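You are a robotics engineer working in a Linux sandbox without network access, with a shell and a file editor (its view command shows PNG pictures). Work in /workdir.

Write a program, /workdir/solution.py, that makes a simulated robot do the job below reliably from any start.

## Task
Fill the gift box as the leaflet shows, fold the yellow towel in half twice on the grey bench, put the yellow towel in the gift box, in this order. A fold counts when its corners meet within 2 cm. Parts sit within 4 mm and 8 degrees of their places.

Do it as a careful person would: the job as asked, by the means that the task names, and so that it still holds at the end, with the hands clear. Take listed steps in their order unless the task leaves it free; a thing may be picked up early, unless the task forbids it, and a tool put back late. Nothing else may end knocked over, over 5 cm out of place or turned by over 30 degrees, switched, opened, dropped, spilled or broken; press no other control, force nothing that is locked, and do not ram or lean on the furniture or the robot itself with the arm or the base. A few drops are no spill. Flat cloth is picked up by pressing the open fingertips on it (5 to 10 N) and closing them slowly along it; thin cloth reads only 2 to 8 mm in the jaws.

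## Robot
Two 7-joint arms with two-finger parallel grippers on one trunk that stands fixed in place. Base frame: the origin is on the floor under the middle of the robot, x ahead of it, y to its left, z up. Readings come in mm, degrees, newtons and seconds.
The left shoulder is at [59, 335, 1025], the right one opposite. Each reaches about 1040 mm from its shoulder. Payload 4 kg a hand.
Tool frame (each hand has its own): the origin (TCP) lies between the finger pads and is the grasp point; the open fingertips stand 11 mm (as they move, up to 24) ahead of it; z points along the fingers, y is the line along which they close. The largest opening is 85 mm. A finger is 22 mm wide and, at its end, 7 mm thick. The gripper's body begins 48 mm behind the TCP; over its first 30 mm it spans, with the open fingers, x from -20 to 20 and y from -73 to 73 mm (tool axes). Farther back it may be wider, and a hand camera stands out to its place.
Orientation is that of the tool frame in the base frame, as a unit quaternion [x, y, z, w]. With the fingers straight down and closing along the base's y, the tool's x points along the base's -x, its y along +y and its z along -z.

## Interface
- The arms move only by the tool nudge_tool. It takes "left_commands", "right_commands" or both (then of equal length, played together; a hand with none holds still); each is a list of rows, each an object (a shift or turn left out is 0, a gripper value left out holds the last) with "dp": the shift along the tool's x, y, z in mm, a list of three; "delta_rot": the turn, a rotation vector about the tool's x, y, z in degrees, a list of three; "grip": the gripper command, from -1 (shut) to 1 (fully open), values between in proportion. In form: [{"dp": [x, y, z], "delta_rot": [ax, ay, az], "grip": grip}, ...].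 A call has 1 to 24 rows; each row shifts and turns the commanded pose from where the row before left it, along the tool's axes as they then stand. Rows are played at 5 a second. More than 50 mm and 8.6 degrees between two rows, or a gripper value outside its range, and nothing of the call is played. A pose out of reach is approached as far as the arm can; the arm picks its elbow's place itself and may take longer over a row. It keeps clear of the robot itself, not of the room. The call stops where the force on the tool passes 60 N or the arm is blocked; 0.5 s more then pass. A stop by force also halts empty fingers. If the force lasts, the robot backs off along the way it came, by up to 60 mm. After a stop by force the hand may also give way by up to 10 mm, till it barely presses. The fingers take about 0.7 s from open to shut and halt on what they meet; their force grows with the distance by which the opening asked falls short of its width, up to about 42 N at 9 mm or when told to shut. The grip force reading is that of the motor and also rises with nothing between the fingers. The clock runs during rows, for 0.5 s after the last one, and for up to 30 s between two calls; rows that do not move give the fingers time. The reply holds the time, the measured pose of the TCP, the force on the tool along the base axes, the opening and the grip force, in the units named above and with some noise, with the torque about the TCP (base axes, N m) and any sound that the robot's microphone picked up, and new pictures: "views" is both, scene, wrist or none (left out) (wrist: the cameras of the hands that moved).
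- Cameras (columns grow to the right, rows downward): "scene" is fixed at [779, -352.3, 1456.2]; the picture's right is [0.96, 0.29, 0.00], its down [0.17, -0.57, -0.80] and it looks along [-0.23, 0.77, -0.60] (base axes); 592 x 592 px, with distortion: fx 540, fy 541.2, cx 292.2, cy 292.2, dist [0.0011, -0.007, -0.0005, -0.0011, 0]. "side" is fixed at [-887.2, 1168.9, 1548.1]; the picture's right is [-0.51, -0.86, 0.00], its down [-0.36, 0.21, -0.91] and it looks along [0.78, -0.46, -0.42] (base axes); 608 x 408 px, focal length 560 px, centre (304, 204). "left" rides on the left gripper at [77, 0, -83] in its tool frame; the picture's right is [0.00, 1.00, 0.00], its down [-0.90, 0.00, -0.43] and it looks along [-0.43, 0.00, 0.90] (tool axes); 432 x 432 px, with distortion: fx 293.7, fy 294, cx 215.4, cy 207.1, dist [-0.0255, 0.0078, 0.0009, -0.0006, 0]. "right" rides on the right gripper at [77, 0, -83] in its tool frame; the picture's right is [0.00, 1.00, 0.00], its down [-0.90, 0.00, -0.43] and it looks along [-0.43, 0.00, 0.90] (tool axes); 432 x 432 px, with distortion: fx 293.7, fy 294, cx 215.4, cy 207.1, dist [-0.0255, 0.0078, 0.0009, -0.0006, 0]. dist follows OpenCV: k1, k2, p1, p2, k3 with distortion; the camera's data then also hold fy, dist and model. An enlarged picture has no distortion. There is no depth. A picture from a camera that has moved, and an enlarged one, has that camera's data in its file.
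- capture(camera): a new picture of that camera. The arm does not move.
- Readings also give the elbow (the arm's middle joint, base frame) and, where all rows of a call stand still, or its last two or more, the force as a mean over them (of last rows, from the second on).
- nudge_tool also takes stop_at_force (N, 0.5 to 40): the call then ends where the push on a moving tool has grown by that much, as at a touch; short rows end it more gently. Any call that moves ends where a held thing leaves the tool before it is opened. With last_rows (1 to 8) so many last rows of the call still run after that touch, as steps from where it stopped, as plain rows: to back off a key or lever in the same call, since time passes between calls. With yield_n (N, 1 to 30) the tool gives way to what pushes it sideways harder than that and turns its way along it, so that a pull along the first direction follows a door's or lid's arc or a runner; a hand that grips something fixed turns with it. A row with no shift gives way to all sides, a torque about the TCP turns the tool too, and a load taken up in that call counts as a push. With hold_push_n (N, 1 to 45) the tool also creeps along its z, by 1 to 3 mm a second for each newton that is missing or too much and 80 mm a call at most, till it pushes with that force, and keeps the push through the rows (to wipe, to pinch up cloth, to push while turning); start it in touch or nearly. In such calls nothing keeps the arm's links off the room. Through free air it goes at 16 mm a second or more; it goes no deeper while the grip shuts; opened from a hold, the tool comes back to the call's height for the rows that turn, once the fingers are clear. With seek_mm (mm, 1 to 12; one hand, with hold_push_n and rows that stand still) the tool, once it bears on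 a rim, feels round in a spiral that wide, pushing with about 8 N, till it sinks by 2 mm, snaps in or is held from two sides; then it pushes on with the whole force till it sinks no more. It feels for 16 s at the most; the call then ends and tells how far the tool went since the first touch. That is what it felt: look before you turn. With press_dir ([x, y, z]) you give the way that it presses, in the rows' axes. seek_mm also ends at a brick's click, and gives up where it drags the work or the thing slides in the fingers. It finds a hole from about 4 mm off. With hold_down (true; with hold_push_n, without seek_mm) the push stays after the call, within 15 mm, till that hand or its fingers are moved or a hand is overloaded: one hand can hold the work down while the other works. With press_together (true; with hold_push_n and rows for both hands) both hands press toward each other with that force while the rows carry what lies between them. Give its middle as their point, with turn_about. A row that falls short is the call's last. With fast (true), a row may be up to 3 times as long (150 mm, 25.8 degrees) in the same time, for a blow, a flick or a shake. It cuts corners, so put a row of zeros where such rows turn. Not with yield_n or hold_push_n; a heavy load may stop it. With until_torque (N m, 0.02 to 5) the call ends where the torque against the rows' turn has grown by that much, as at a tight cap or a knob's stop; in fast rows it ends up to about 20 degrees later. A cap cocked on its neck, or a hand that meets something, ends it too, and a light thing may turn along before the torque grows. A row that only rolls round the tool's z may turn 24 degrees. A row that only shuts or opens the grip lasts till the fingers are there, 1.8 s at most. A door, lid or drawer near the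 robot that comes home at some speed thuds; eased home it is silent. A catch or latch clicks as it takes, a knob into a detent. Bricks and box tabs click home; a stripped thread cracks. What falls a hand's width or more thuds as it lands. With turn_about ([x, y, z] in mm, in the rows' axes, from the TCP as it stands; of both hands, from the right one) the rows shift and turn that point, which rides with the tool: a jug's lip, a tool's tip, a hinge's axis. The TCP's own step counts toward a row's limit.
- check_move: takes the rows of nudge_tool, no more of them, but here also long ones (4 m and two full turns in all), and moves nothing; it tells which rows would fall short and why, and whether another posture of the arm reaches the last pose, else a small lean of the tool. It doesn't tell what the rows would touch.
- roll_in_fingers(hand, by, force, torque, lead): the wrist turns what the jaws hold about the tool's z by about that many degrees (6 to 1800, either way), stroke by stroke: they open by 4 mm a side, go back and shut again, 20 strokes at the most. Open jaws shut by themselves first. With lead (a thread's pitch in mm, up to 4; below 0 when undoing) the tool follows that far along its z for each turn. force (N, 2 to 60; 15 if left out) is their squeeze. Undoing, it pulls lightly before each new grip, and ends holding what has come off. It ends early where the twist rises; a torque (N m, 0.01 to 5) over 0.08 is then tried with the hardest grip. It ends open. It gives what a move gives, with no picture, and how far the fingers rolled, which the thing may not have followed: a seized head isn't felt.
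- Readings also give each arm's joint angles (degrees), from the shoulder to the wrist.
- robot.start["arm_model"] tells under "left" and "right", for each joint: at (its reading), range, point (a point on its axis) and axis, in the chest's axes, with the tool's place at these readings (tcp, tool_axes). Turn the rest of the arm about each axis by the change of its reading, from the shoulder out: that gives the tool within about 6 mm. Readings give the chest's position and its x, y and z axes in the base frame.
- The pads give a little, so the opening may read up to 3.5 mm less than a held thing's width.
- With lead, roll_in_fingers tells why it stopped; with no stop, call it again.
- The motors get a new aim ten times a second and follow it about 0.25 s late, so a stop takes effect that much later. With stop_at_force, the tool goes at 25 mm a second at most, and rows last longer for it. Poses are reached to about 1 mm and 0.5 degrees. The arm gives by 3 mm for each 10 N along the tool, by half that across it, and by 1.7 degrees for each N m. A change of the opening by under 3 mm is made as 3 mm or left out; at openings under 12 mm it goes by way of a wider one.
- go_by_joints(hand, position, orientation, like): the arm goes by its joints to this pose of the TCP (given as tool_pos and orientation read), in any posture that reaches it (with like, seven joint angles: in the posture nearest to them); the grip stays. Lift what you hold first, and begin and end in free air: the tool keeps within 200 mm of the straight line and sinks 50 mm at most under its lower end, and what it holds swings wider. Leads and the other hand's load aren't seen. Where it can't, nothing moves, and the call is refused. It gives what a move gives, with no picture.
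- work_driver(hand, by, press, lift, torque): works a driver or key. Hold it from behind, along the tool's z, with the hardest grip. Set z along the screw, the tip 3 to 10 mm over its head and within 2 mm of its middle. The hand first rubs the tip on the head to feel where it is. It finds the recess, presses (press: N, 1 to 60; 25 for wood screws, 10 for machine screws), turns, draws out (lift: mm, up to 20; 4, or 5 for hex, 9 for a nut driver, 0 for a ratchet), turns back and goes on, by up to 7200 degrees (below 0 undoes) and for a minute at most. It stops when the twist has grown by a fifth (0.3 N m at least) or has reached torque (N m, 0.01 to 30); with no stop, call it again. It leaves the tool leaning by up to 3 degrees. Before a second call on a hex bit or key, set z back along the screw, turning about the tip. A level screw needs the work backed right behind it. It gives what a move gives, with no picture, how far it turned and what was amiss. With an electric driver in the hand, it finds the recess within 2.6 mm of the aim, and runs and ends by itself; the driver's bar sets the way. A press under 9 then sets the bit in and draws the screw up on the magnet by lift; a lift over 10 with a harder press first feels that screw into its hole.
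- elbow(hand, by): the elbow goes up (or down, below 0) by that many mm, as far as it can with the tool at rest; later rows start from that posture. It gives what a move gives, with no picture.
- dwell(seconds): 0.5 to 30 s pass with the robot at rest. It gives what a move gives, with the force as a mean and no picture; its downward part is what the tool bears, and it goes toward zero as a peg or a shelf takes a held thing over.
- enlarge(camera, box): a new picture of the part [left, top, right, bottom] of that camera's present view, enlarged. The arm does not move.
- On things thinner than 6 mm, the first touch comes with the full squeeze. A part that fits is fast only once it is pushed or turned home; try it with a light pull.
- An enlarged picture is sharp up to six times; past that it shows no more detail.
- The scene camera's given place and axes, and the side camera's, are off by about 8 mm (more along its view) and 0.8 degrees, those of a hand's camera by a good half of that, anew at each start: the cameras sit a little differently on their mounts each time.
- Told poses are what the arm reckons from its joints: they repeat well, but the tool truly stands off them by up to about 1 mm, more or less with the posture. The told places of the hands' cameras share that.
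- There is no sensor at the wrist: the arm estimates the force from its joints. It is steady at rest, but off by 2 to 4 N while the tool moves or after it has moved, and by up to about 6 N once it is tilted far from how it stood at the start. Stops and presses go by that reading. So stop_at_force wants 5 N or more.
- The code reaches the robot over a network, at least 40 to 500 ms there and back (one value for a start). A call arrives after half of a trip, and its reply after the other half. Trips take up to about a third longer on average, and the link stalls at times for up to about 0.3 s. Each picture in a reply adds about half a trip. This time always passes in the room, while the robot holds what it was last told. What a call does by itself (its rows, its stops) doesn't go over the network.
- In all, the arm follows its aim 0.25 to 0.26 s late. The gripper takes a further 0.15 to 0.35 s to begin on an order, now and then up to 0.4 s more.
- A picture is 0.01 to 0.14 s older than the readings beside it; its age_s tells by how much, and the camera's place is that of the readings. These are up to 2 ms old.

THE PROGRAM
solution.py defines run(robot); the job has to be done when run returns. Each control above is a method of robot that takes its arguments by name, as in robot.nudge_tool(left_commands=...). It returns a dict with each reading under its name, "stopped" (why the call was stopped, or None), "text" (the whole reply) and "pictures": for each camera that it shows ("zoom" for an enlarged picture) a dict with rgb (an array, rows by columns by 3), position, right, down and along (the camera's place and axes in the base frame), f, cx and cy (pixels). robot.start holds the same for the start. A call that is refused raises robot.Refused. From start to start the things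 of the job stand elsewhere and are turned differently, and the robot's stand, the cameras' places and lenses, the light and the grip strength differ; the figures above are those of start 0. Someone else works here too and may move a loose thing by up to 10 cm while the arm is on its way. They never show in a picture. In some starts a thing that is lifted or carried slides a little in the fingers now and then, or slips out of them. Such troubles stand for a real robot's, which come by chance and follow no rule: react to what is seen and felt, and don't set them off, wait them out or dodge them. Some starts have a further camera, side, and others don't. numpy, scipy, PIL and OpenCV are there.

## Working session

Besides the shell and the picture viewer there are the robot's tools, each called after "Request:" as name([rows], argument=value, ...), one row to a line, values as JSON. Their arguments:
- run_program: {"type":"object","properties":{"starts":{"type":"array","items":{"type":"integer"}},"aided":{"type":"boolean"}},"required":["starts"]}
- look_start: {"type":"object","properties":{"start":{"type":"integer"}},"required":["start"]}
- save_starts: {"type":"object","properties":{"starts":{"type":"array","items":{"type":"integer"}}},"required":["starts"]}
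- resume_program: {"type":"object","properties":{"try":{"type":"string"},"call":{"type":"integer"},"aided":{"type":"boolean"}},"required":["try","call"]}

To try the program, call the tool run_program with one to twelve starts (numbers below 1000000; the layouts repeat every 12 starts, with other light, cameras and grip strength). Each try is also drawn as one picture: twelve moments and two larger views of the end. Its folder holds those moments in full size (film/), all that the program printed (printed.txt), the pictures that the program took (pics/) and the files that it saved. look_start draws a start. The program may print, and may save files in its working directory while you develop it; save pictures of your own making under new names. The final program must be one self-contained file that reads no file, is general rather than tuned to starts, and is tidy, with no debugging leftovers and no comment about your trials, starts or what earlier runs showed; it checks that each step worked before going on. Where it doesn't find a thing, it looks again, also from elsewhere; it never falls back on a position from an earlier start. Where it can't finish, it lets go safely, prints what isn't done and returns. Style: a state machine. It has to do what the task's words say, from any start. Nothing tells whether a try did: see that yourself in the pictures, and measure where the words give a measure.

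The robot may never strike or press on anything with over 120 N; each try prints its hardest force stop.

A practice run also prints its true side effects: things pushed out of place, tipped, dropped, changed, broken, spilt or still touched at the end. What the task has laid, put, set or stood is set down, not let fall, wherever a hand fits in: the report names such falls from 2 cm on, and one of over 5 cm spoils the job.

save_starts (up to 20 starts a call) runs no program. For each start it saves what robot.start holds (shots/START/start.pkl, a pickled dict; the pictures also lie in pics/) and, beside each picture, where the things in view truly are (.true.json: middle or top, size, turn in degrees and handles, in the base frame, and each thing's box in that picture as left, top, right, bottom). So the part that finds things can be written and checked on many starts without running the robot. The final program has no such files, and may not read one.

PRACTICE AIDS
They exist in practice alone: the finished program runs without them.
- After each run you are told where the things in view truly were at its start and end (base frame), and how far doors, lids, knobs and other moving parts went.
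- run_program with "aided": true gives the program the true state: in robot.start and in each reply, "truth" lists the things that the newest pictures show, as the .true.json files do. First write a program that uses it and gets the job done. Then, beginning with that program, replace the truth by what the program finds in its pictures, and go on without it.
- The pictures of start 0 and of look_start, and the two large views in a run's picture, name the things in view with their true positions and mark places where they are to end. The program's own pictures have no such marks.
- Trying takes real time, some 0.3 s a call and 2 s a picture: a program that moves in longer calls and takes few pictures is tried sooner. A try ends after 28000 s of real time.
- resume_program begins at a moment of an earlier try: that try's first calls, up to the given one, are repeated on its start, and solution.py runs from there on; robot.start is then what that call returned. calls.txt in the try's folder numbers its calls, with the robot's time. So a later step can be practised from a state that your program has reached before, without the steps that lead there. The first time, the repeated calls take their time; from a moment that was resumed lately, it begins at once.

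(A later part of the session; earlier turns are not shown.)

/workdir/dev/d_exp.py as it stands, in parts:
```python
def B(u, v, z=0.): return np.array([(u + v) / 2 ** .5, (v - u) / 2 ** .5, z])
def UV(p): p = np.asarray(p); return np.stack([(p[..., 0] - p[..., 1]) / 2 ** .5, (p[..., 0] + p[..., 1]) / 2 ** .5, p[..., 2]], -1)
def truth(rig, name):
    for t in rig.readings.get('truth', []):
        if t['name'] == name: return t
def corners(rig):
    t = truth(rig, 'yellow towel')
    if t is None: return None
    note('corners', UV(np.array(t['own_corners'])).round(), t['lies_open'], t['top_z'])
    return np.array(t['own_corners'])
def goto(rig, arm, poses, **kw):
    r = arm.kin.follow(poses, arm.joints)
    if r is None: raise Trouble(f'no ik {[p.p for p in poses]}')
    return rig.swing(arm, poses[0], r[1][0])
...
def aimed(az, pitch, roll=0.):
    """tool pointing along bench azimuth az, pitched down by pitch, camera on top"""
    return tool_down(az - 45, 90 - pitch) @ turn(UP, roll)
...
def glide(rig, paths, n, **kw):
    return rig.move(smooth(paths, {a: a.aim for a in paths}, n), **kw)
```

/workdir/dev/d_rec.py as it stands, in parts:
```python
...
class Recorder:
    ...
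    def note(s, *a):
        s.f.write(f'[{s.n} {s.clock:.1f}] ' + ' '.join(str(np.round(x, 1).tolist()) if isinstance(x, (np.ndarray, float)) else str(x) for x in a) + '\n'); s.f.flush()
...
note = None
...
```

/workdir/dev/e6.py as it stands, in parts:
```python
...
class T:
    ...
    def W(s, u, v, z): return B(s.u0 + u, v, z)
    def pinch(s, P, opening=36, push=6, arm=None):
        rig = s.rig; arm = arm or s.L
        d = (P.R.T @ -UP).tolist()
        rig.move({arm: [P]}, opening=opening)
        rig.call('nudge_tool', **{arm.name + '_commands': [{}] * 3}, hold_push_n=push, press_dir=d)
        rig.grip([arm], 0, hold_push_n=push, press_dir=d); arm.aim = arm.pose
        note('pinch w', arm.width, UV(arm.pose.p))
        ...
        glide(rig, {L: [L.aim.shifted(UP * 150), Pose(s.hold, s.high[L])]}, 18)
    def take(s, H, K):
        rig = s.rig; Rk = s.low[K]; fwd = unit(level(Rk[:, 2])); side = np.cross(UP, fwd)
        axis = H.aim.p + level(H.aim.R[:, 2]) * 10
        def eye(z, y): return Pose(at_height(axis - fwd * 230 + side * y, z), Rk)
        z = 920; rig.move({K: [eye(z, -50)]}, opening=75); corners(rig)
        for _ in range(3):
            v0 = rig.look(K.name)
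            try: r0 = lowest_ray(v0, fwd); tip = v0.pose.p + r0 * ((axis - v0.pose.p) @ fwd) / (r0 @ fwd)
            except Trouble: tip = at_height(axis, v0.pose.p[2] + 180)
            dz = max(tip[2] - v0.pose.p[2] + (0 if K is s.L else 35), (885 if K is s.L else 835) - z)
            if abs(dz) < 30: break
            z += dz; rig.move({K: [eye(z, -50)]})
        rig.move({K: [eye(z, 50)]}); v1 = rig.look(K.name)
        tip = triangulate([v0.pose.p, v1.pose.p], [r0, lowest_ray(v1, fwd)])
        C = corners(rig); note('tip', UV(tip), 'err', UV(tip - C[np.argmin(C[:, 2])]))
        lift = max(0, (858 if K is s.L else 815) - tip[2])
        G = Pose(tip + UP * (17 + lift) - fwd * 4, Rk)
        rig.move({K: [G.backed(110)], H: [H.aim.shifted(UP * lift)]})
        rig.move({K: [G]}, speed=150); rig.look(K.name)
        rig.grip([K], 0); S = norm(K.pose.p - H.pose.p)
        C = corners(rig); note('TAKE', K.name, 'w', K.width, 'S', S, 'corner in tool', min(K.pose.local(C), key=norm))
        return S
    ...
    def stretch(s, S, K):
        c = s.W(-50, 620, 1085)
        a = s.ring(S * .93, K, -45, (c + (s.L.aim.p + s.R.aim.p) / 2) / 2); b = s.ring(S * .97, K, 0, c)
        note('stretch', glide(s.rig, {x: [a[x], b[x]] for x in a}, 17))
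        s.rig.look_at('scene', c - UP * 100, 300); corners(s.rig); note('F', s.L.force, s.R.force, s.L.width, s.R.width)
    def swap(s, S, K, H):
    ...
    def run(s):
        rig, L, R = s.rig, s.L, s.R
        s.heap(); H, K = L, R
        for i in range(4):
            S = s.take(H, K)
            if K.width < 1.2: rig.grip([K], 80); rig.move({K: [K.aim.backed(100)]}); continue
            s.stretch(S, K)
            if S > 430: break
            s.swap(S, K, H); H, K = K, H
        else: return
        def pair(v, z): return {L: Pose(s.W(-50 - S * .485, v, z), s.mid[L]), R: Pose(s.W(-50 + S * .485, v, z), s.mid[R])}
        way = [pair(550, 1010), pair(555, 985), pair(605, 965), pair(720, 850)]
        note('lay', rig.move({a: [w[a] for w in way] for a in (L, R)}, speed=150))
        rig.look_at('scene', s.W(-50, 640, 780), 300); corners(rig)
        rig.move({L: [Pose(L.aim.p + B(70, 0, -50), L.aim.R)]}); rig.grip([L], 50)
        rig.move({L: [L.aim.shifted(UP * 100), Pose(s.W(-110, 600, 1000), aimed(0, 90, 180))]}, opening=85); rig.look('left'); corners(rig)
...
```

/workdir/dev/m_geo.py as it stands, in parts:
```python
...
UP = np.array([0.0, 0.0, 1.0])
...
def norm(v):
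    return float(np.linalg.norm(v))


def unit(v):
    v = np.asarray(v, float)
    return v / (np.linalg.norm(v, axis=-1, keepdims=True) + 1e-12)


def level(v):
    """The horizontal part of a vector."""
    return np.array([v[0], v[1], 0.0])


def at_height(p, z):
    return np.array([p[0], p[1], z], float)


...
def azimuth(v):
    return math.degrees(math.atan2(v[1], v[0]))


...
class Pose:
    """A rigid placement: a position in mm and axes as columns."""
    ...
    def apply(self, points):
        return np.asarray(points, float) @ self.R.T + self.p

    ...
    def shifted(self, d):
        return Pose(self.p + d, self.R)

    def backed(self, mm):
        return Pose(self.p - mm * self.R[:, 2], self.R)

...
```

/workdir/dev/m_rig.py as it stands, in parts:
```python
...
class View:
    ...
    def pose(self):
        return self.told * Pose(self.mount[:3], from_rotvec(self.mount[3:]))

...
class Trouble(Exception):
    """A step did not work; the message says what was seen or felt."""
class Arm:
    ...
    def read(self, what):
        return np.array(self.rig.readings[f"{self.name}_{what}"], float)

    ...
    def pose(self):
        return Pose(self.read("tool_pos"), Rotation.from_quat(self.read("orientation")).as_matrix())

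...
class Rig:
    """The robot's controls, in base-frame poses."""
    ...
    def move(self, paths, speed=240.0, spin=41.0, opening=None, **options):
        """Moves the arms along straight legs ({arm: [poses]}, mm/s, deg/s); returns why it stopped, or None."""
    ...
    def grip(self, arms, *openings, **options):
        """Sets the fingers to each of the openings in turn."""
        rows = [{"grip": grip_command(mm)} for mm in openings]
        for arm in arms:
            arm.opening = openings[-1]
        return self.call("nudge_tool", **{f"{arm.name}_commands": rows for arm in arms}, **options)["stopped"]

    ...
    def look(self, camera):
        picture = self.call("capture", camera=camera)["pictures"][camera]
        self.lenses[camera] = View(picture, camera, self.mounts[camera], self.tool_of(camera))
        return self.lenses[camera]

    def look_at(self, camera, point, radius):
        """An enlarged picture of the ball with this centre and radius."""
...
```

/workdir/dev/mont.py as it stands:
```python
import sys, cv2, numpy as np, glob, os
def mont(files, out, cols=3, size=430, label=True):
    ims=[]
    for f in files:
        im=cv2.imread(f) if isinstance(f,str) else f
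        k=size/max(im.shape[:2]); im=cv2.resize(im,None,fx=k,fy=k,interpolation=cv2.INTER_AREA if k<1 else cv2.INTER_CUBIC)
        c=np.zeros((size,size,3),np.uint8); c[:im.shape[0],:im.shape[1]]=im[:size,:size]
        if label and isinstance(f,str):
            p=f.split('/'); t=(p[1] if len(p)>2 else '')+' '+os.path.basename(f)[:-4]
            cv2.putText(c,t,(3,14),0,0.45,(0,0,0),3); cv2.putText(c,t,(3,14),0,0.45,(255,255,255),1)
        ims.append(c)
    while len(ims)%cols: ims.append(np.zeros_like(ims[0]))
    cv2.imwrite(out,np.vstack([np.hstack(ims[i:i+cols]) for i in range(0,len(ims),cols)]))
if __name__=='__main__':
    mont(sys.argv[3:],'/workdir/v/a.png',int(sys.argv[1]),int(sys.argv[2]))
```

Request:
run_program(starts=[0,1,3,7,10,11], aided=true)

```text
start 0: the program ran to its end; ended at 46 s after 24 calls; force stops 0; side effects: rally towel is still touched; picture: runs/008_start0/film.png
truly, at the start (base frame, mm): gift box middle [738.0, 257.0, 758.0], turned 33.0 degrees; orange souvenir cup middle [350.0, 728.0, 780.0], turned -128.0 degrees; green sticker roll middle [271.0, 662.0, 772.0], turned -164.0 degrees; purple pin box middle [140.0, 599.0, 755.0], turned -57.0 degrees; pink bead box middle [412.0, 661.0, 770.0], turned -128.0 degrees; red face paint stick middle [474.0, 711.0, 749.0], turned 45.0 degrees; blue face paint stick middle [225.0, 592.0, 784.0], turned 169.0 degrees; black face paint stick middle [307.0, 552.0, 775.0], turned -155.0 degrees; teal face paint stick middle [289.0, 747.0, 784.0], turned -62.0 degrees; yellow towel middle [533.0, 498.0, 769.0], its own corners [[469.0, 410.0, 744.0], [542.0, 488.0, 742.0], [575.0, 604.0, 756.0], [504.0, 439.0, 800.0]], 16% lying open; grey bench top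 [912.0, 361.0, 740.0], turned -45.0 degrees; gift box top [779.0, 284.0, 744.0], turned 33.0 degrees; keepsake board middle [308.0, 689.0, 751.0], turned -45.0 degrees
truly, at the end (base frame, mm): gift box middle [738.0, 257.0, 758.0], turned 33.0 degrees; orange souvenir cup middle [350.0, 728.0, 780.0], turned -128.0 degrees; green sticker roll middle [271.0, 662.0, 772.0], turned -164.0 degrees; purple pin box middle [140.0, 599.0, 755.0], turned -57.0 degrees; pink bead box middle [412.0, 661.0, 770.0], turned -128.0 degrees; red face paint stick middle [474.0, 711.0, 749.0], turned 45.0 degrees; blue face paint stick middle [225.0, 592.0, 784.0], turned 169.0 degrees; black face paint stick middle [307.0, 552.0, 775.0], turned -155.0 degrees; teal face paint stick middle [289.0, 747.0, 784.0], turned -62.0 degrees; yellow towel middle [490.0, 514.0, 766.0], its own corners [[390.0, 498.0, 743.0], [666.0, 376.0, 847.0], [514.0, 417.0, 743.0], [308.0, 681.0, 763.0]], 32% lying open; grey bench top [912.0, 361.0, 740.0], turned -45.0 degrees; gift box top [779.0, 284.0, 744.0], turned 33.0 degrees; leaflet middle [872.0, 589.0, 873.0], turned -47.0 degrees; keepsake board middle [308.0, 689.0, 751.0], turned -45.0 degrees

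start 1: the program ran to its end; ended at 85 s after 54 calls; force stops 0; side effects: none; picture: runs/008_start1/film.png
truly, at the start (base frame, mm): gift box middle [783.0, 183.0, 758.0], turned -46.0 degrees; orange souvenir cup middle [462.0, 789.0, 760.0], turned -38.0 degrees; green sticker roll middle [330.0, 659.0, 772.0], turned 119.0 degrees; purple pin box middle [298.0, 603.0, 774.0], turned 140.0 degrees; pink bead box middle [378.0, 694.0, 779.0], turned -62.0 degrees; red face paint stick middle [367.0, 776.0, 775.0], turned -134.0 degrees; blue face paint stick middle [188.0, 590.0, 775.0], turned 135.0 degrees; black face paint stick middle [373.0, 600.0, 784.0], turned -135.0 degrees; teal face paint stick middle [290.0, 468.0, 775.0], turned -145.0 degrees; yellow towel middle [572.0, 416.0, 771.0], its own corners [[503.0, 330.0, 743.0], [582.0, 407.0, 743.0], [622.0, 511.0, 753.0], [535.0, 372.0, 808.0]], 17% lying open; grey bench top [948.0, 325.0, 740.0], turned -45.0 degrees; gift box top [817.0, 148.0, 744.0], turned -46.0 degrees; keepsake board middle [343.0, 633.0, 751.0], turned -45.0 degrees; leaflet middle [766.0, 615.0, 873.0], turned -48.0 degrees
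truly, at the end (base frame, mm): gift box middle [783.0, 183.0, 758.0], turned -46.0 degrees; orange souvenir cup middle [462.0, 789.0, 760.0], turned -38.0 degrees; green sticker roll middle [330.0, 659.0, 772.0], turned 119.0 degrees; purple pin box middle [298.0, 603.0, 774.0], turned 140.0 degrees; pink bead box middle [378.0, 694.0, 779.0], turned -62.0 degrees; red face paint stick middle [367.0, 776.0, 775.0], turned -134.0 degrees; blue face paint stick middle [188.0, 590.0, 775.0], turned 135.0 degrees; black face paint stick middle [373.0, 600.0, 784.0], turned -135.0 degrees; teal face paint stick middle [290.0, 468.0, 775.0], turned -145.0 degrees; yellow towel middle [570.0, 414.0, 770.0], its own corners [[502.0, 329.0, 743.0], [581.0, 407.0, 742.0], [621.0, 511.0, 754.0], [471.0, 326.0, 768.0]], 18% lying open; grey bench top [948.0, 325.0, 740.0], turned -45.0 degrees; gift box top [817.0, 148.0, 744.0], turned -46.0 degrees; keepsake board middle [343.0, 633.0, 751.0], turned -45.0 degrees

start 3: the program ran to its end; ended at 78 s after 54 calls; force stops 0; side effects: none; picture: runs/008_start3/film.png
truly, at the start (base frame, mm): gift box middle [767.0, 231.0, 758.0], turned 21.0 degrees; orange souvenir cup middle [382.0, 762.0, 780.0], turned 92.0 degrees; green sticker roll middle [293.0, 640.0, 772.0], turned 46.0 degrees; purple pin box middle [236.0, 613.0, 774.0], turned -42.0 degrees; pink bead box middle [419.0, 670.0, 779.0], turned -33.0 degrees; red face paint stick middle [259.0, 506.0, 775.0], turned -33.0 degrees; blue face paint stick middle [201.0, 679.0, 775.0], turned 160.0 degrees; black face paint stick middle [353.0, 682.0, 784.0], turned 58.0 degrees; teal face paint stick middle [209.0, 550.0, 775.0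], turned -56.0 degrees; yellow towel middle [539.0, 490.0, 762.0], its own corners [[467.0, 407.0, 743.0], [553.0, 472.0, 743.0], [599.0, 587.0, 743.0], [392.0, 437.0, 743.0]], 29% lying open; grey bench top [912.0, 361.0, 740.0], turned -45.0 degrees; gift box top [813.0, 248.0, 744.0], turned 21.0 degrees; keepsake board middle [330.0, 666.0, 751.0], turned -42.0 degrees
truly, at the end (base frame, mm): gift box middle [767.0, 231.0, 758.0], turned 21.0 degrees; orange souvenir cup middle [382.0, 762.0, 780.0], turned 92.0 degrees; green sticker roll middle [293.0, 640.0, 772.0], turned 46.0 degrees; purple pin box middle [236.0, 613.0, 774.0], turned -42.0 degrees; pink bead box middle [419.0, 670.0, 779.0], turned -33.0 degrees; red face paint stick middle [259.0, 506.0, 775.0], turned -33.0 degrees; blue face paint stick middle [201.0, 679.0, 775.0], turned 160.0 degrees; black face paint stick middle [353.0, 682.0, 784.0], turned 58.0 degrees; teal face paint stick middle [209.0, 550.0, 775.0], turned -56.0 degrees; yellow towel middle [539.0, 490.0, 762.0], its own corners [[467.0, 407.0, 743.0], [553.0, 472.0, 743.0], [599.0, 587.0, 743.0], [392.0, 437.0, 743.0]], 29% lying open; grey bench top [912.0, 361.0, 740.0], turned -45.0 degrees; gift box top [813.0, 248.0, 744.0], turned 21.0 degrees; keepsake board middle [330.0, 666.0, 751.0], turned -42.0 degrees

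start 7: the program ran to its end; ended at 91 s after 54 calls; force stops 0; side effects: none; picture: runs/008_start7/film.png
truly, at the start (base frame, mm): gift box middle [801.0, 200.0, 758.0], turned 21.0 degrees; orange souvenir cup middle [403.0, 741.0, 780.0], turned 19.0 degrees; green sticker roll middle [260.0, 683.0, 772.0], turned 124.0 degrees; purple pin box middle [241.0, 570.0, 774.0], turned 32.0 degrees; pink bead box middle [266.0, 771.0, 762.0], turned -60.0 degrees; red face paint stick middle [342.0, 694.0, 784.0], turned 150.0 degrees; blue face paint stick middle [366.0, 618.0, 784.0], turned 99.0 degrees; black face paint stick middle [458.0, 719.0, 784.0], turned 56.0 degrees; teal face paint stick middle [319.0, 797.0, 775.0], turned 48.0 degrees; yellow towel middle [573.0, 432.0, 770.0], its own corners [[514.0, 338.0, 743.0], [583.0, 424.0, 742.0], [613.0, 537.0, 754.0], [545.0, 387.0, 810.0]], 17% lying open; grey bench top [912.0, 361.0, 740.0], turned -45.0 degrees; gift box top [846.0, 217.0, 744.0], turned 21.0 degrees; keepsake board middle [326.0, 662.0, 751.0], turned -41.0 degrees
truly, at the end (base frame, mm): gift box middle [801.0, 200.0, 758.0], turned 21.0 degrees; orange souvenir cup middle [403.0, 741.0, 780.0], turned 19.0 degrees; green sticker roll middle [260.0, 683.0, 772.0], turned 124.0 degrees; purple pin box middle [241.0, 570.0, 774.0], turned 32.0 degrees; pink bead box middle [266.0, 771.0, 762.0], turned -60.0 degrees; red face paint stick middle [342.0, 694.0, 784.0], turned 150.0 degrees; blue face paint stick middle [366.0, 618.0, 784.0], turned 99.0 degrees; black face paint stick middle [458.0, 719.0, 784.0], turned 56.0 degrees; teal face paint stick middle [319.0, 797.0, 775.0], turned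 48.0 degrees; yellow towel middle [571.0, 430.0, 769.0], its own corners [[514.0, 338.0, 743.0], [583.0, 424.0, 742.0], [613.0, 536.0, 754.0], [480.0, 336.0, 776.0]], 18% lying open; grey bench top [912.0, 361.0, 740.0], turned -45.0 degrees; gift box top [846.0, 217.0, 744.0], turned 21.0 degrees; keepsake board middle [326.0, 662.0, 751.0], turned -41.0 degrees

start 10: the program ran to its end; ended at 82 s after 54 calls; force stops 0; side effects: none; picture: runs/008_start10/film.png
truly, at the start (base frame, mm): gift box middle [808.0, 240.0, 758.0], turned 45.0 degrees; orange souvenir cup middle [256.0, 867.0, 760.0], turned 40.0 degrees; green sticker roll middle [230.0, 715.0, 772.0], turned -43.0 degrees; purple pin box middle [277.0, 582.0, 769.0], turned -12.0 degrees; pink bead box middle [276.0, 765.0, 779.0], turned -43.0 degrees; red face paint stick middle [233.0, 647.0, 784.0], turned 26.0 degrees; blue face paint stick middle [314.0, 684.0, 784.0], turned 42.0 degrees; black face paint stick middle [279.0, 480.0, 775.0], turned 17.0 degrees; teal face paint stick middle [139.0, 621.0, 775.0], turned 68.0 degrees; yellow towel middle [487.0, 526.0, 766.0], its own corners [[408.0, 451.0, 743.0], [499.0, 510.0, 743.0], [544.0, 625.0, 743.0], [431.0, 536.0, 803.0]], 23% lying open; grey bench top [877.0, 396.0, 740.0], turned -45.0 degrees; gift box top [843.0, 275.0, 744.0], turned 45.0 degrees; keepsake board middle [279.0, 717.0, 751.0], turned -43.0 degrees
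truly, at the end (base frame, mm): gift box middle [808.0, 240.0, 758.0], turned 45.0 degrees; orange souvenir cup middle [256.0, 867.0, 760.0], turned 40.0 degrees; green sticker roll middle [230.0, 715.0, 772.0], turned -43.0 degrees; purple pin box middle [277.0, 582.0, 769.0], turned -12.0 degrees; pink bead box middle [276.0, 765.0, 779.0], turned -43.0 degrees; red face paint stick middle [233.0, 647.0, 784.0], turned 26.0 degrees; blue face paint stick middle [314.0, 684.0, 784.0], turned 42.0 degrees; black face paint stick middle [279.0, 480.0, 775.0], turned 17.0 degrees; teal face paint stick middle [139.0, 621.0, 775.0], turned 68.0 degrees; yellow towel middle [487.0, 526.0, 766.0], its own corners [[409.0, 451.0, 743.0], [499.0, 510.0, 743.0], [544.0, 625.0, 743.0], [431.0, 536.0, 803.0]], 23% lying open; grey bench top [877.0, 396.0, 740.0], turned -45.0 degrees; gift box top [843.0, 275.0, 744.0], turned 45.0 degrees; keepsake board middle [279.0, 717.0, 751.0], turned -43.0 degrees

start 11: the program ran to its end; ended at 76 s after 54 calls; force stops 0; side effects: none; picture: runs/008_start11/film.png
truly, at the start (base frame, mm): gift box middle [779.0, 220.0, 758.0], turned -64.0 degrees; orange souvenir cup middle [392.0, 849.0, 760.0], turned -36.0 degrees; green sticker roll middle [289.0, 659.0, 772.0], turned 95.0 degrees; purple pin box middle [184.0, 628.0, 774.0], turned 23.0 degrees; pink bead box middle [306.0, 739.0, 779.0], turned 66.0 degrees; red face paint stick middle [282.0, 524.0, 775.0], turned 168.0 degrees; blue face paint stick middle [227.0, 738.0, 749.0], turned -135.0 degrees; black face paint stick middle [339.0, 587.0, 775.0], turned 5.0 degrees; teal face paint stick middle [198.0, 572.0, 775.0], turned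 -67.0 degrees; yellow towel middle [626.0, 504.0, 764.0], its own corners [[586.0, 402.0, 743.0], [643.0, 500.0, 743.0], [635.0, 616.0, 743.0], [537.0, 401.0, 743.0]], 26% lying open; grey bench top [912.0, 361.0, 740.0], turned -45.0 degrees; gift box top [801.0, 176.0, 744.0], turned -64.0 degrees; keepsake board middle [308.0, 668.0, 751.0], turned -45.0 degrees
truly, at the end (base frame, mm): gift box middle [779.0, 220.0, 758.0], turned -64.0 degrees; orange souvenir cup middle [392.0, 849.0, 760.0], turned -36.0 degrees; green sticker roll middle [289.0, 659.0, 772.0], turned 95.0 degrees; purple pin box middle [184.0, 628.0, 774.0], turned 23.0 degrees; pink bead box middle [306.0, 739.0, 779.0], turned 66.0 degrees; red face paint stick middle [282.0, 524.0, 775.0], turned 168.0 degrees; blue face paint stick middle [227.0, 738.0, 749.0], turned -135.0 degrees; black face paint stick middle [339.0, 587.0, 775.0], turned 5.0 degrees; teal face paint stick middle [198.0, 572.0, 775.0], turned -67.0 degrees; yellow towel middle [626.0, 504.0, 764.0], its own corners [[586.0, 402.0, 743.0], [643.0, 500.0, 743.0], [636.0, 616.0, 743.0], [537.0, 401.0, 743.0]], 26% lying open; grey bench top [912.0, 361.0, 740.0], turned -45.0 degrees; gift box top [801.0, 176.0, 744.0], turned -64.0 degrees; keepsake board middle [308.0, 668.0, 751.0], turned -45.0 degrees; leaflet middle [815.0, 628.0, 873.0], turned -48.0 degrees
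```

```bash
cd /workdir; for s in 1 3 10; do sed -n 4,8p runs/008_start$s/log.txt | sed 's/\.0\b//g; s/, /,/g; s/.press_dir[^}]*//' | cut -c1-150; done; echo; sed 's/\.0\b//g; s/, /,/g; s/.press_dir[^}]*//' runs/008_start0/log.txt | grep -v captu | cut -c1-260; python3 dev/mont.py 4 380 runs/008_start0/pics/0[01][1-9]*.png  runs/008_start0/pics/0[1-9]0*.png runs/008_start0/pics/0[2-9][1-9]*.png
```

```text
[3 13.4]   . nudge  l[547.4,366.2,819.7] w36.4 F[1.2,-2.2,1.2] J[-3,39,2,96,-2,45,-139]   (3s)
[4 14.8]   . nudge {'hold_push_n': 5,} l[547.6,366.1,816.2] w36.4 F[0.6,-1.1,1.4] J[-3,40,2,96,-2,45,-139]   (4s)
[5 17.3]   . nudge {'hold_push_n': 5,} l[547.6,366.1,809.4] w0 F[-0.6,-1.3,0.9] J[-3,40,3,96,-2,44,-139]   (8s)
[5 17.3] pinch w 0 [128.3,646.1,809.4]
[6 22.6]   . nudge  l[507,397.7,1325] w0 F[0.6,1.1,-1.2] J[-22,-7,12,86,-44,69,-121]   (8s)
[3 12.9]   . nudge  l[465.5,464,819.5] w35.6 F[-1,0.9,-0.4] J[-17,34,2,108,-2,39,-125]   (1s)
[4 14.2]   . nudge {'hold_push_n': 5,} l[465.6,463.3,813] w35.6 F[0.3,0.1,0.2] J[-17,34,2,108,-2,38,-125]   (1s)
[5 15.7]   . nudge {'hold_push_n': 5,} l[465.8,463.1,811.9] w0 F[0.5,0.1,0] J[-17,34,2,108,-2,37,-125]   (2s)
[5 15.7] pinch w 0 [1.9,656.8,811.9]
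[6 20.8]   . nudge  l[474.4,428.3,1324.6] w0 F[1.1,0.3,-3.6] J[-30,-8,14,87,-47,76,-115]   (6s)
[3 14]   . nudge  l[460.6,475.5,819.9] w36.4 F[-0.7,-0.9,-0.9] J[-20,34,1,108,0,39,-124]   (2s)
[4 15.4]   . nudge {'hold_push_n': 5,} l[460.2,475.6,813.3] w36.4 F[0.1,-1.9,-0.3] J[-20,34,1,108,-1,38,-124]   (3s)
[5 16.9]   . nudge {'hold_push_n': 5,} l[460.1,475.4,811] w0 F[0,-1.3,0.7] J[-19,34,1,109,-1,37,-124]   (5s)
[5 16.9] pinch w 0 [-10.8,661.5,811]
[6 22.1]   . nudge  l[490.5,412.8,1325.7] w0 F[-0.7,-0.4,-1.5] J[-30,-8,10,87,-47,72,-117]   (9s)

[0 0] corners [[42,622,744],[38,728,742],[-21,834,756],[46,667,800]] 0.2 819
[1 9.6]   . go_by  r[343.1,194.5,949.5] w85.1 F[-1.1,-2.5,-1.4] J[57,51,-2,136,7,-92,2]   (8s)
[2 11.5]   . go_by  l[511.6,447.7,929.9] w85.1 F[0.2,1.2,1.8] J[-14,28,1,92,-1,60,-130]   (3s)
[3 13.2]   . nudge  l[511.4,447.9,819.7] w35.6 F[-0.7,0.6,1.4] J[-14,37,2,100,-2,43,-128]   (3s)
[4 14.3]   . nudge {'hold_push_n': 5,} l[511.2,447.8,817.4] w35.6 F[0.1,0.9,1.6] J[-14,37,2,100,-2,43,-128]   (3s)
[5 19.9]   . nudge {'hold_push_n': 5,} l[511.5,447.9,799.1] w2.8 F[0.1,-0.2,2.3] J[-13,39,2,101,-2,40,-128]   (17s)
[5 19.9] pinch w 2.8 [45,678.4,799.1]
[6 24.9]   . nudge  l[450,456.2,1324.9] w2.5 F[1.5,-1.1,-0.4] J[-34,-7,17,86,-50,82,-110]   (15s)
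[7 25.8]   . nudge  r[405.2,223.7,919.5] w75.3 F[-2.9,-3.5,-1.1] J[52,56,0,124,13,-85,0]   (3s)
[7 25.8] corners [[37,706,1041],[-35,625,802],[71,730,918],[15,648,1311]] 0.1 1311
[9 27]   . nudge  r[404.5,223.7,836] w75.3 F[-1.5,-3.5,-2.1] J[52,69,1,119,13,-94,1]   (3s)
[11 28.4]   . nudge  r[314.3,265.8,834.8] w75.3 F[-2.1,-3.2,-1.8] J[62,70,-8,120,-1,-95,7]   (3s)
[12 28.4] corners [[38,709,1042],[-31,617,803],[73,735,919],[15,648,1310]] 0.1 1310
[12 28.4] tip [-36.7,613.4,811.1] err [-5.6,-3.2,8.1]
[13 29.9]   . nudge  l[449.6,455.9,1329.3] w2.5 F[0.6,-0.1,-0.1] J[-34,-7,17,85,-49,82,-110] r[360.3,356.9,842.5] w75.3 F[-1.9,-4.3,-0.9] J[62,69,-7,102,0,-76,6]   (3s)
[14 31.3]   . nudge  r[405.8,456,832.1] w75.3 F[-2.4,-3.4,-1.2] J[63,75,-6,78,0,-58,6]   (3s)
[16 33.2]   . nudge  r[406.2,455.9,831.7] w2.8 F[-1.2,-2.8,-1.4] J[63,75,-6,78,0,-58,6]   (4s)
[16 33.2] corners [[60,698,1048],[-35,617,807],[100,721,926],[15,648,1315]] 0.1 1315
[16 33.2] TAKE right w 2.8 S 499.4 corner in tool [-24,3.1,9.2]
[17 38.3]   . nudge  l[229.7,648.9,1086.5] w2.5 F[1.4,-0.5,0.7] J[-45,8,30,92,-14,84,-68] r[571.1,305.9,1085.2] w2.8 F[-1.6,-2.2,-0.2] J[54,40,21,72,102,-32,-12]   (18s)
[17 38.3] stretch None
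[18 38.3]   . enlar {'camera': 'scene','box': [65,42,387,364]}    (2s)
[18 38.3] corners [[-110,643,882],[205,638,1083],[45,640,866],[-292,622,1063]] 0.2 1095
[18 38.3] F [1.4,-0.5,0.7] [-1.6,-2.2,-0.2] 2.5 2.8
[19 41.6]   . nudge  l[300,719.9,850.7] w2.5 F[0.5,-1.2,1] J[-49,36,25,100,-30,54,-56] r[642.1,376.5,850.2] w2.8 F[-2,-1.9,-1] J[49,70,14,52,80,-27,10]   (12s)
[19 41.6] lay None
[20 41.6]   . enlar {'camera': 'scene','box': [99,146,384,431]}    (2s)
[20 41.6] corners [[-112,659,743],[206,738,848],[47,663,743],[-292,722,828]] 0.3 861
[21 42.6]   . nudge  l[348.9,669.9,800.3] w2.5 F[0.3,1.1,0.6] J[-42,39,22,106,-35,43,-59]   (4s)
[22 44]   . nudge  l[348.8,670.3,800.5] w50.7 F[0.3,1.4,0.8] J[-42,39,22,106,-35,44,-59]   (4s)
[23 46.1]   . nudge  l[343.2,506.3,1001.1] w85.1 F[0.3,-0.1,-0.1] J[-10,6,25,109,-3,65,-100]   (8s)
[24 46.1] corners [[-76,628,743],[205,737,847],[69,658,743],[-264,699,763]] 0.3 857
[24 46.1] real 126
```

View /workdir/v/a.png

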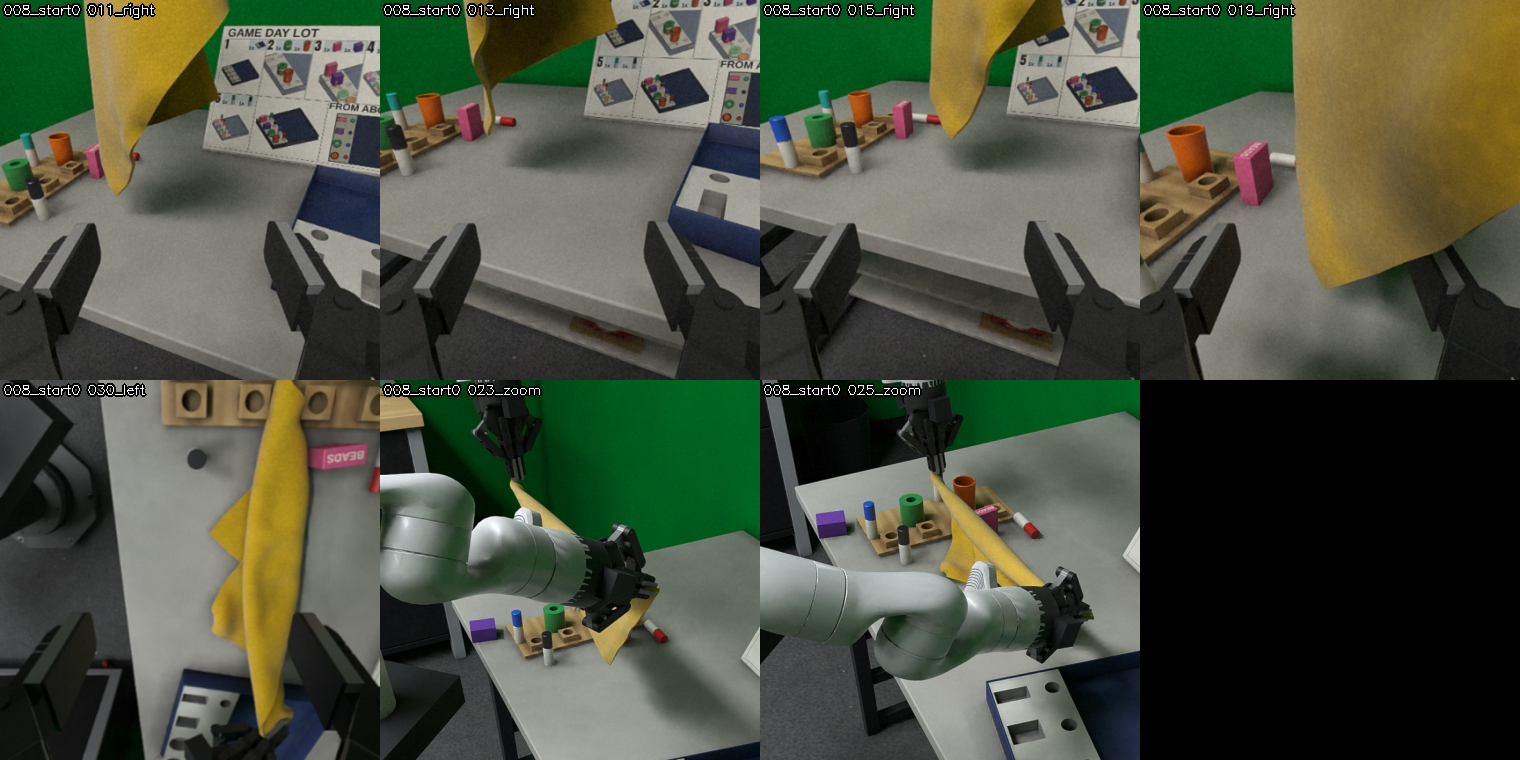

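```bash
cd /workdir; python3 - <<'E'
s=open('dev/e6.py').read()
a=s.index('    def pinch(s, P'); b=s.index('    def take(')
s=s[:a]+'''    def pinch(s, goals, opening=36, push=6, above=22):
        """goals {arm: pose with the tips on the bench}"""
        rig = s.rig
        rig.move({a: [P.shifted(UP * above)] for a, P in goals.items()}, opening=opening)
        for a, P in goals.items():
            d = (P.R.T @ -UP).tolist()
            rig.move({a: [P.shifted(-UP * 3)]}, speed=25, stop_at_force=push)
            z0 = a.pose.p[2]
            rig.grip([a], 0, hold_push_n=push, press_dir=d); a.aim = a.pose
            C = corners(rig)
            note('PINCH', a.name, 'w', a.width, UV(a.pose.p), 'z0', z0, 'corner', UV(min(C - a.pose.p, key=norm)))
        return all(a.width > 1.2 for a in goals)
    def heap(s):
        rig, L, R = s.rig, s.L, s.R
        t = truth(rig, 'yellow towel'); C = corners(rig)
        goto(rig, R, [Pose(s.W(110, 380, 950), s.low[R])])
        for k in (.55, .2, -.3):
            g = np.array(t['centre']); g = g + k * (min(np.array(t['corners']), key=lambda c: UV(c)[1]) - g)
            P = Pose(at_height(g, 764), aimed(10, 90, 180))
            if k == .55: goto(rig, L, [P.shifted(UP * 130), P, Pose(s.W(-50, 640, 1100), s.mid[L]), Pose(s.hold, s.high[L])])
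            if s.pinch({L: P}, 36, 5, 50): break
            rig.move({L: [P.shifted(UP * 90)]})
        glide(rig, {L: [L.aim.shifted(UP * 150), Pose(s.hold, s.high[L])]}, 18)
'''+s[b:]
s=s.replace("s.rig.look_at('scene', c - UP * 100, 300); corners","corners")
a=s.index('        way = [pair(550')
s=s[:a]+'''        way = [pair(550, 985), pair(555, 950), pair(600, 930), pair(715, 835), pair(745, 830)]
        note('lay', rig.move({a: [w[a] for w in way] for a in (L, R)}, speed=150))
        corners(rig)
        rig.move({L: [Pose(L.aim.p + B(20, 0, -25), L.aim.R)]}); rig.grip([L], 50)
        s.survey()
        s.rough(); s.survey(); s.fold1(); s.survey(); s.fold2(); s.survey()
    def survey(s):
        L = s.L
        s.rig.move({L: [L.aim.shifted(UP * 70), Pose(s.W(-90, 640, 1040), aimed(0, 90, 180))]}, opening=85); s.rig.look('left'); corners(s.rig)
    def both(s, way, **kw):
        r = s.rig.move({s.L: [w[0] for w in way], s.R: [w[1] for w in way]}, **kw)
        if r: note('STOP', r)
    def rough(s):
        rig, L, R = s.rig, s.L, s.R
        C = corners(rig); k = int(np.argmin(np.linalg.norm(C - R.pose.p, axis=1))); b = C[{0: 3, 3: 0, 1: 2, 2: 1}[k]]
        P = Pose(at_height(b + B(0, 26), 764), aimed(20, 90, 180))
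        if not s.pinch({L: P}, 34): raise Trouble('B missed')
        def pair(v, z, pitch): return Pose(s.W(-122, v, z + 12), aimed(20, 85, 180)), Pose(s.W(122, v, z), aimed(105, pitch, -90))
        up = (Pose(s.W(-60, 600, 900), aimed(20, 88, 180)), Pose(s.W(150, 690, 920), aimed(110, 30, -90)))
        s.both([up, pair(600, 1100, 35), pair(560, 1185, 40)], speed=200)
        rig.look_at('scene', s.W(0, 560, 950), 280); corners(rig); note('F', L.force, R.force)
        s.both([pair(545, 1150, 40), pair(595, 1128, 38), pair(770, 950, 25), pair(750, 860, 28), pair(690, 795, 35)], speed=150)
        corners(rig); rig.grip([L, R], 45)
        rig.move({L: [L.aim.shifted(UP * 60)], R: [R.aim.backed(40).shifted(UP * 50)]})
        rig.move({R: [Pose(s.W(200, 480, 960), aimed(95, 70, 90 * s.side))]})
    side = -1
    def rtool(s, p, az, least=5):
        """closing axis along bench azimuth az; least lean that reaches"""
        for pitch in range(90 - least, 10, -5):
            P = Pose(p, aimed(az, pitch, 90 * s.side))
            if norm(P.backed(s.R.kin.hand).p - s.R.kin.shoulder) < 712: return P
        raise Trouble('far')
    def fold1(s):
        rig, L, R = s.rig, s.L, s.R
        C = corners(rig); i = np.argsort(UV(C)[:, 1])[:2]; i = i[np.argsort(UV(C)[i, 0])]; a, b = C[i]
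        e = unit(level(b - a)); n = np.cross(UP, e); az = azimuth(n) + 45
        Pl = Pose(at_height(a + e * 15 + n * 15, 764), aimed(az - 90, 90, 180))
        Pr = s.rtool(at_height(b - e * 15 + n * 15, 764), az)
        Pr = Pr.shifted(-level(Pr.R[:, 2]) * 23 + UP * (19 * abs(Pr.R[2, 1]) - 3))
        rig.move({L: [Pl.shifted(UP * 90)], R: [Pr.shifted(UP * 90)]}, opening=38)
        if not s.pinch({L: Pl, R: Pr}, 38): raise Trouble('corner missed')
        rig.look('left'); rig.look('right')
        tipl, tipr = L.pose.apply([0, 0, 24]), R.pose.apply([0, 0, 24]); h = norm(level(tipr - tipl)) / 2
        def pair(v, z, du=0):
            Pr = s.rtool(s.W(h + du, v, z + 20), 92, 15)
            return Pose(s.W(-h + du, v, z + 24), aimed(0, 90, 180)), Pose(s.W(h + du, v, z), Pr.R).backed(24)
        s.both([pair(590, 850), pair(560, 1160)], speed=200)
        rig.look_at('scene', s.W(0, 560, 950), 280); corners(rig); note('F', L.force, R.force)
        s.both([pair(540, 1125), pair(590, 1103), pair(700, 993)], speed=150)
        rig.look('left'); C = corners(rig); free = [3 - k if k in (0, 3) else 3 - k for k in i]; free = [k ^ 1 for k in i]
        a, b = UV(C[free]); m = (a + b) / 2; du = m[0] - s.u0
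        s.both([pair(m[1] + 190, 930, du), pair(m[1] + 60, 785, du), pair(m[1] + 34, 754, du)], speed=120)
        corners(rig); rig.grip([L, R], 40); corners(rig)
        rig.move({L: [L.aim.shifted(UP * 60)], R: [R.aim.backed(40).shifted(UP * 30)]})
        rig.move({R: [Pose(s.W(200, 480, 960), aimed(95, 70, 90 * s.side))]})
    def fold2(s):
        pass
def run(robot):
    T(Rig(robot)).run()
'''
open('dev/e6.py','w').write(s)
E
cat > dev/lg <<'E'
#!/bin/bash
r=$1; shift; cd /workdir
for d in $(ls -d runs/${r}_*); do echo == $d; grep -v '  \. \|^  File\|^    \|^$\|^Traceback' $d/log.txt | grep "${1:-.}" | sed 's/\.0\b//g; s/, /,/g' | cut -c1-${2:-170}; done
E
dev/mk m_out.py e6.py
```

```text
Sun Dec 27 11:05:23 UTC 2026
```

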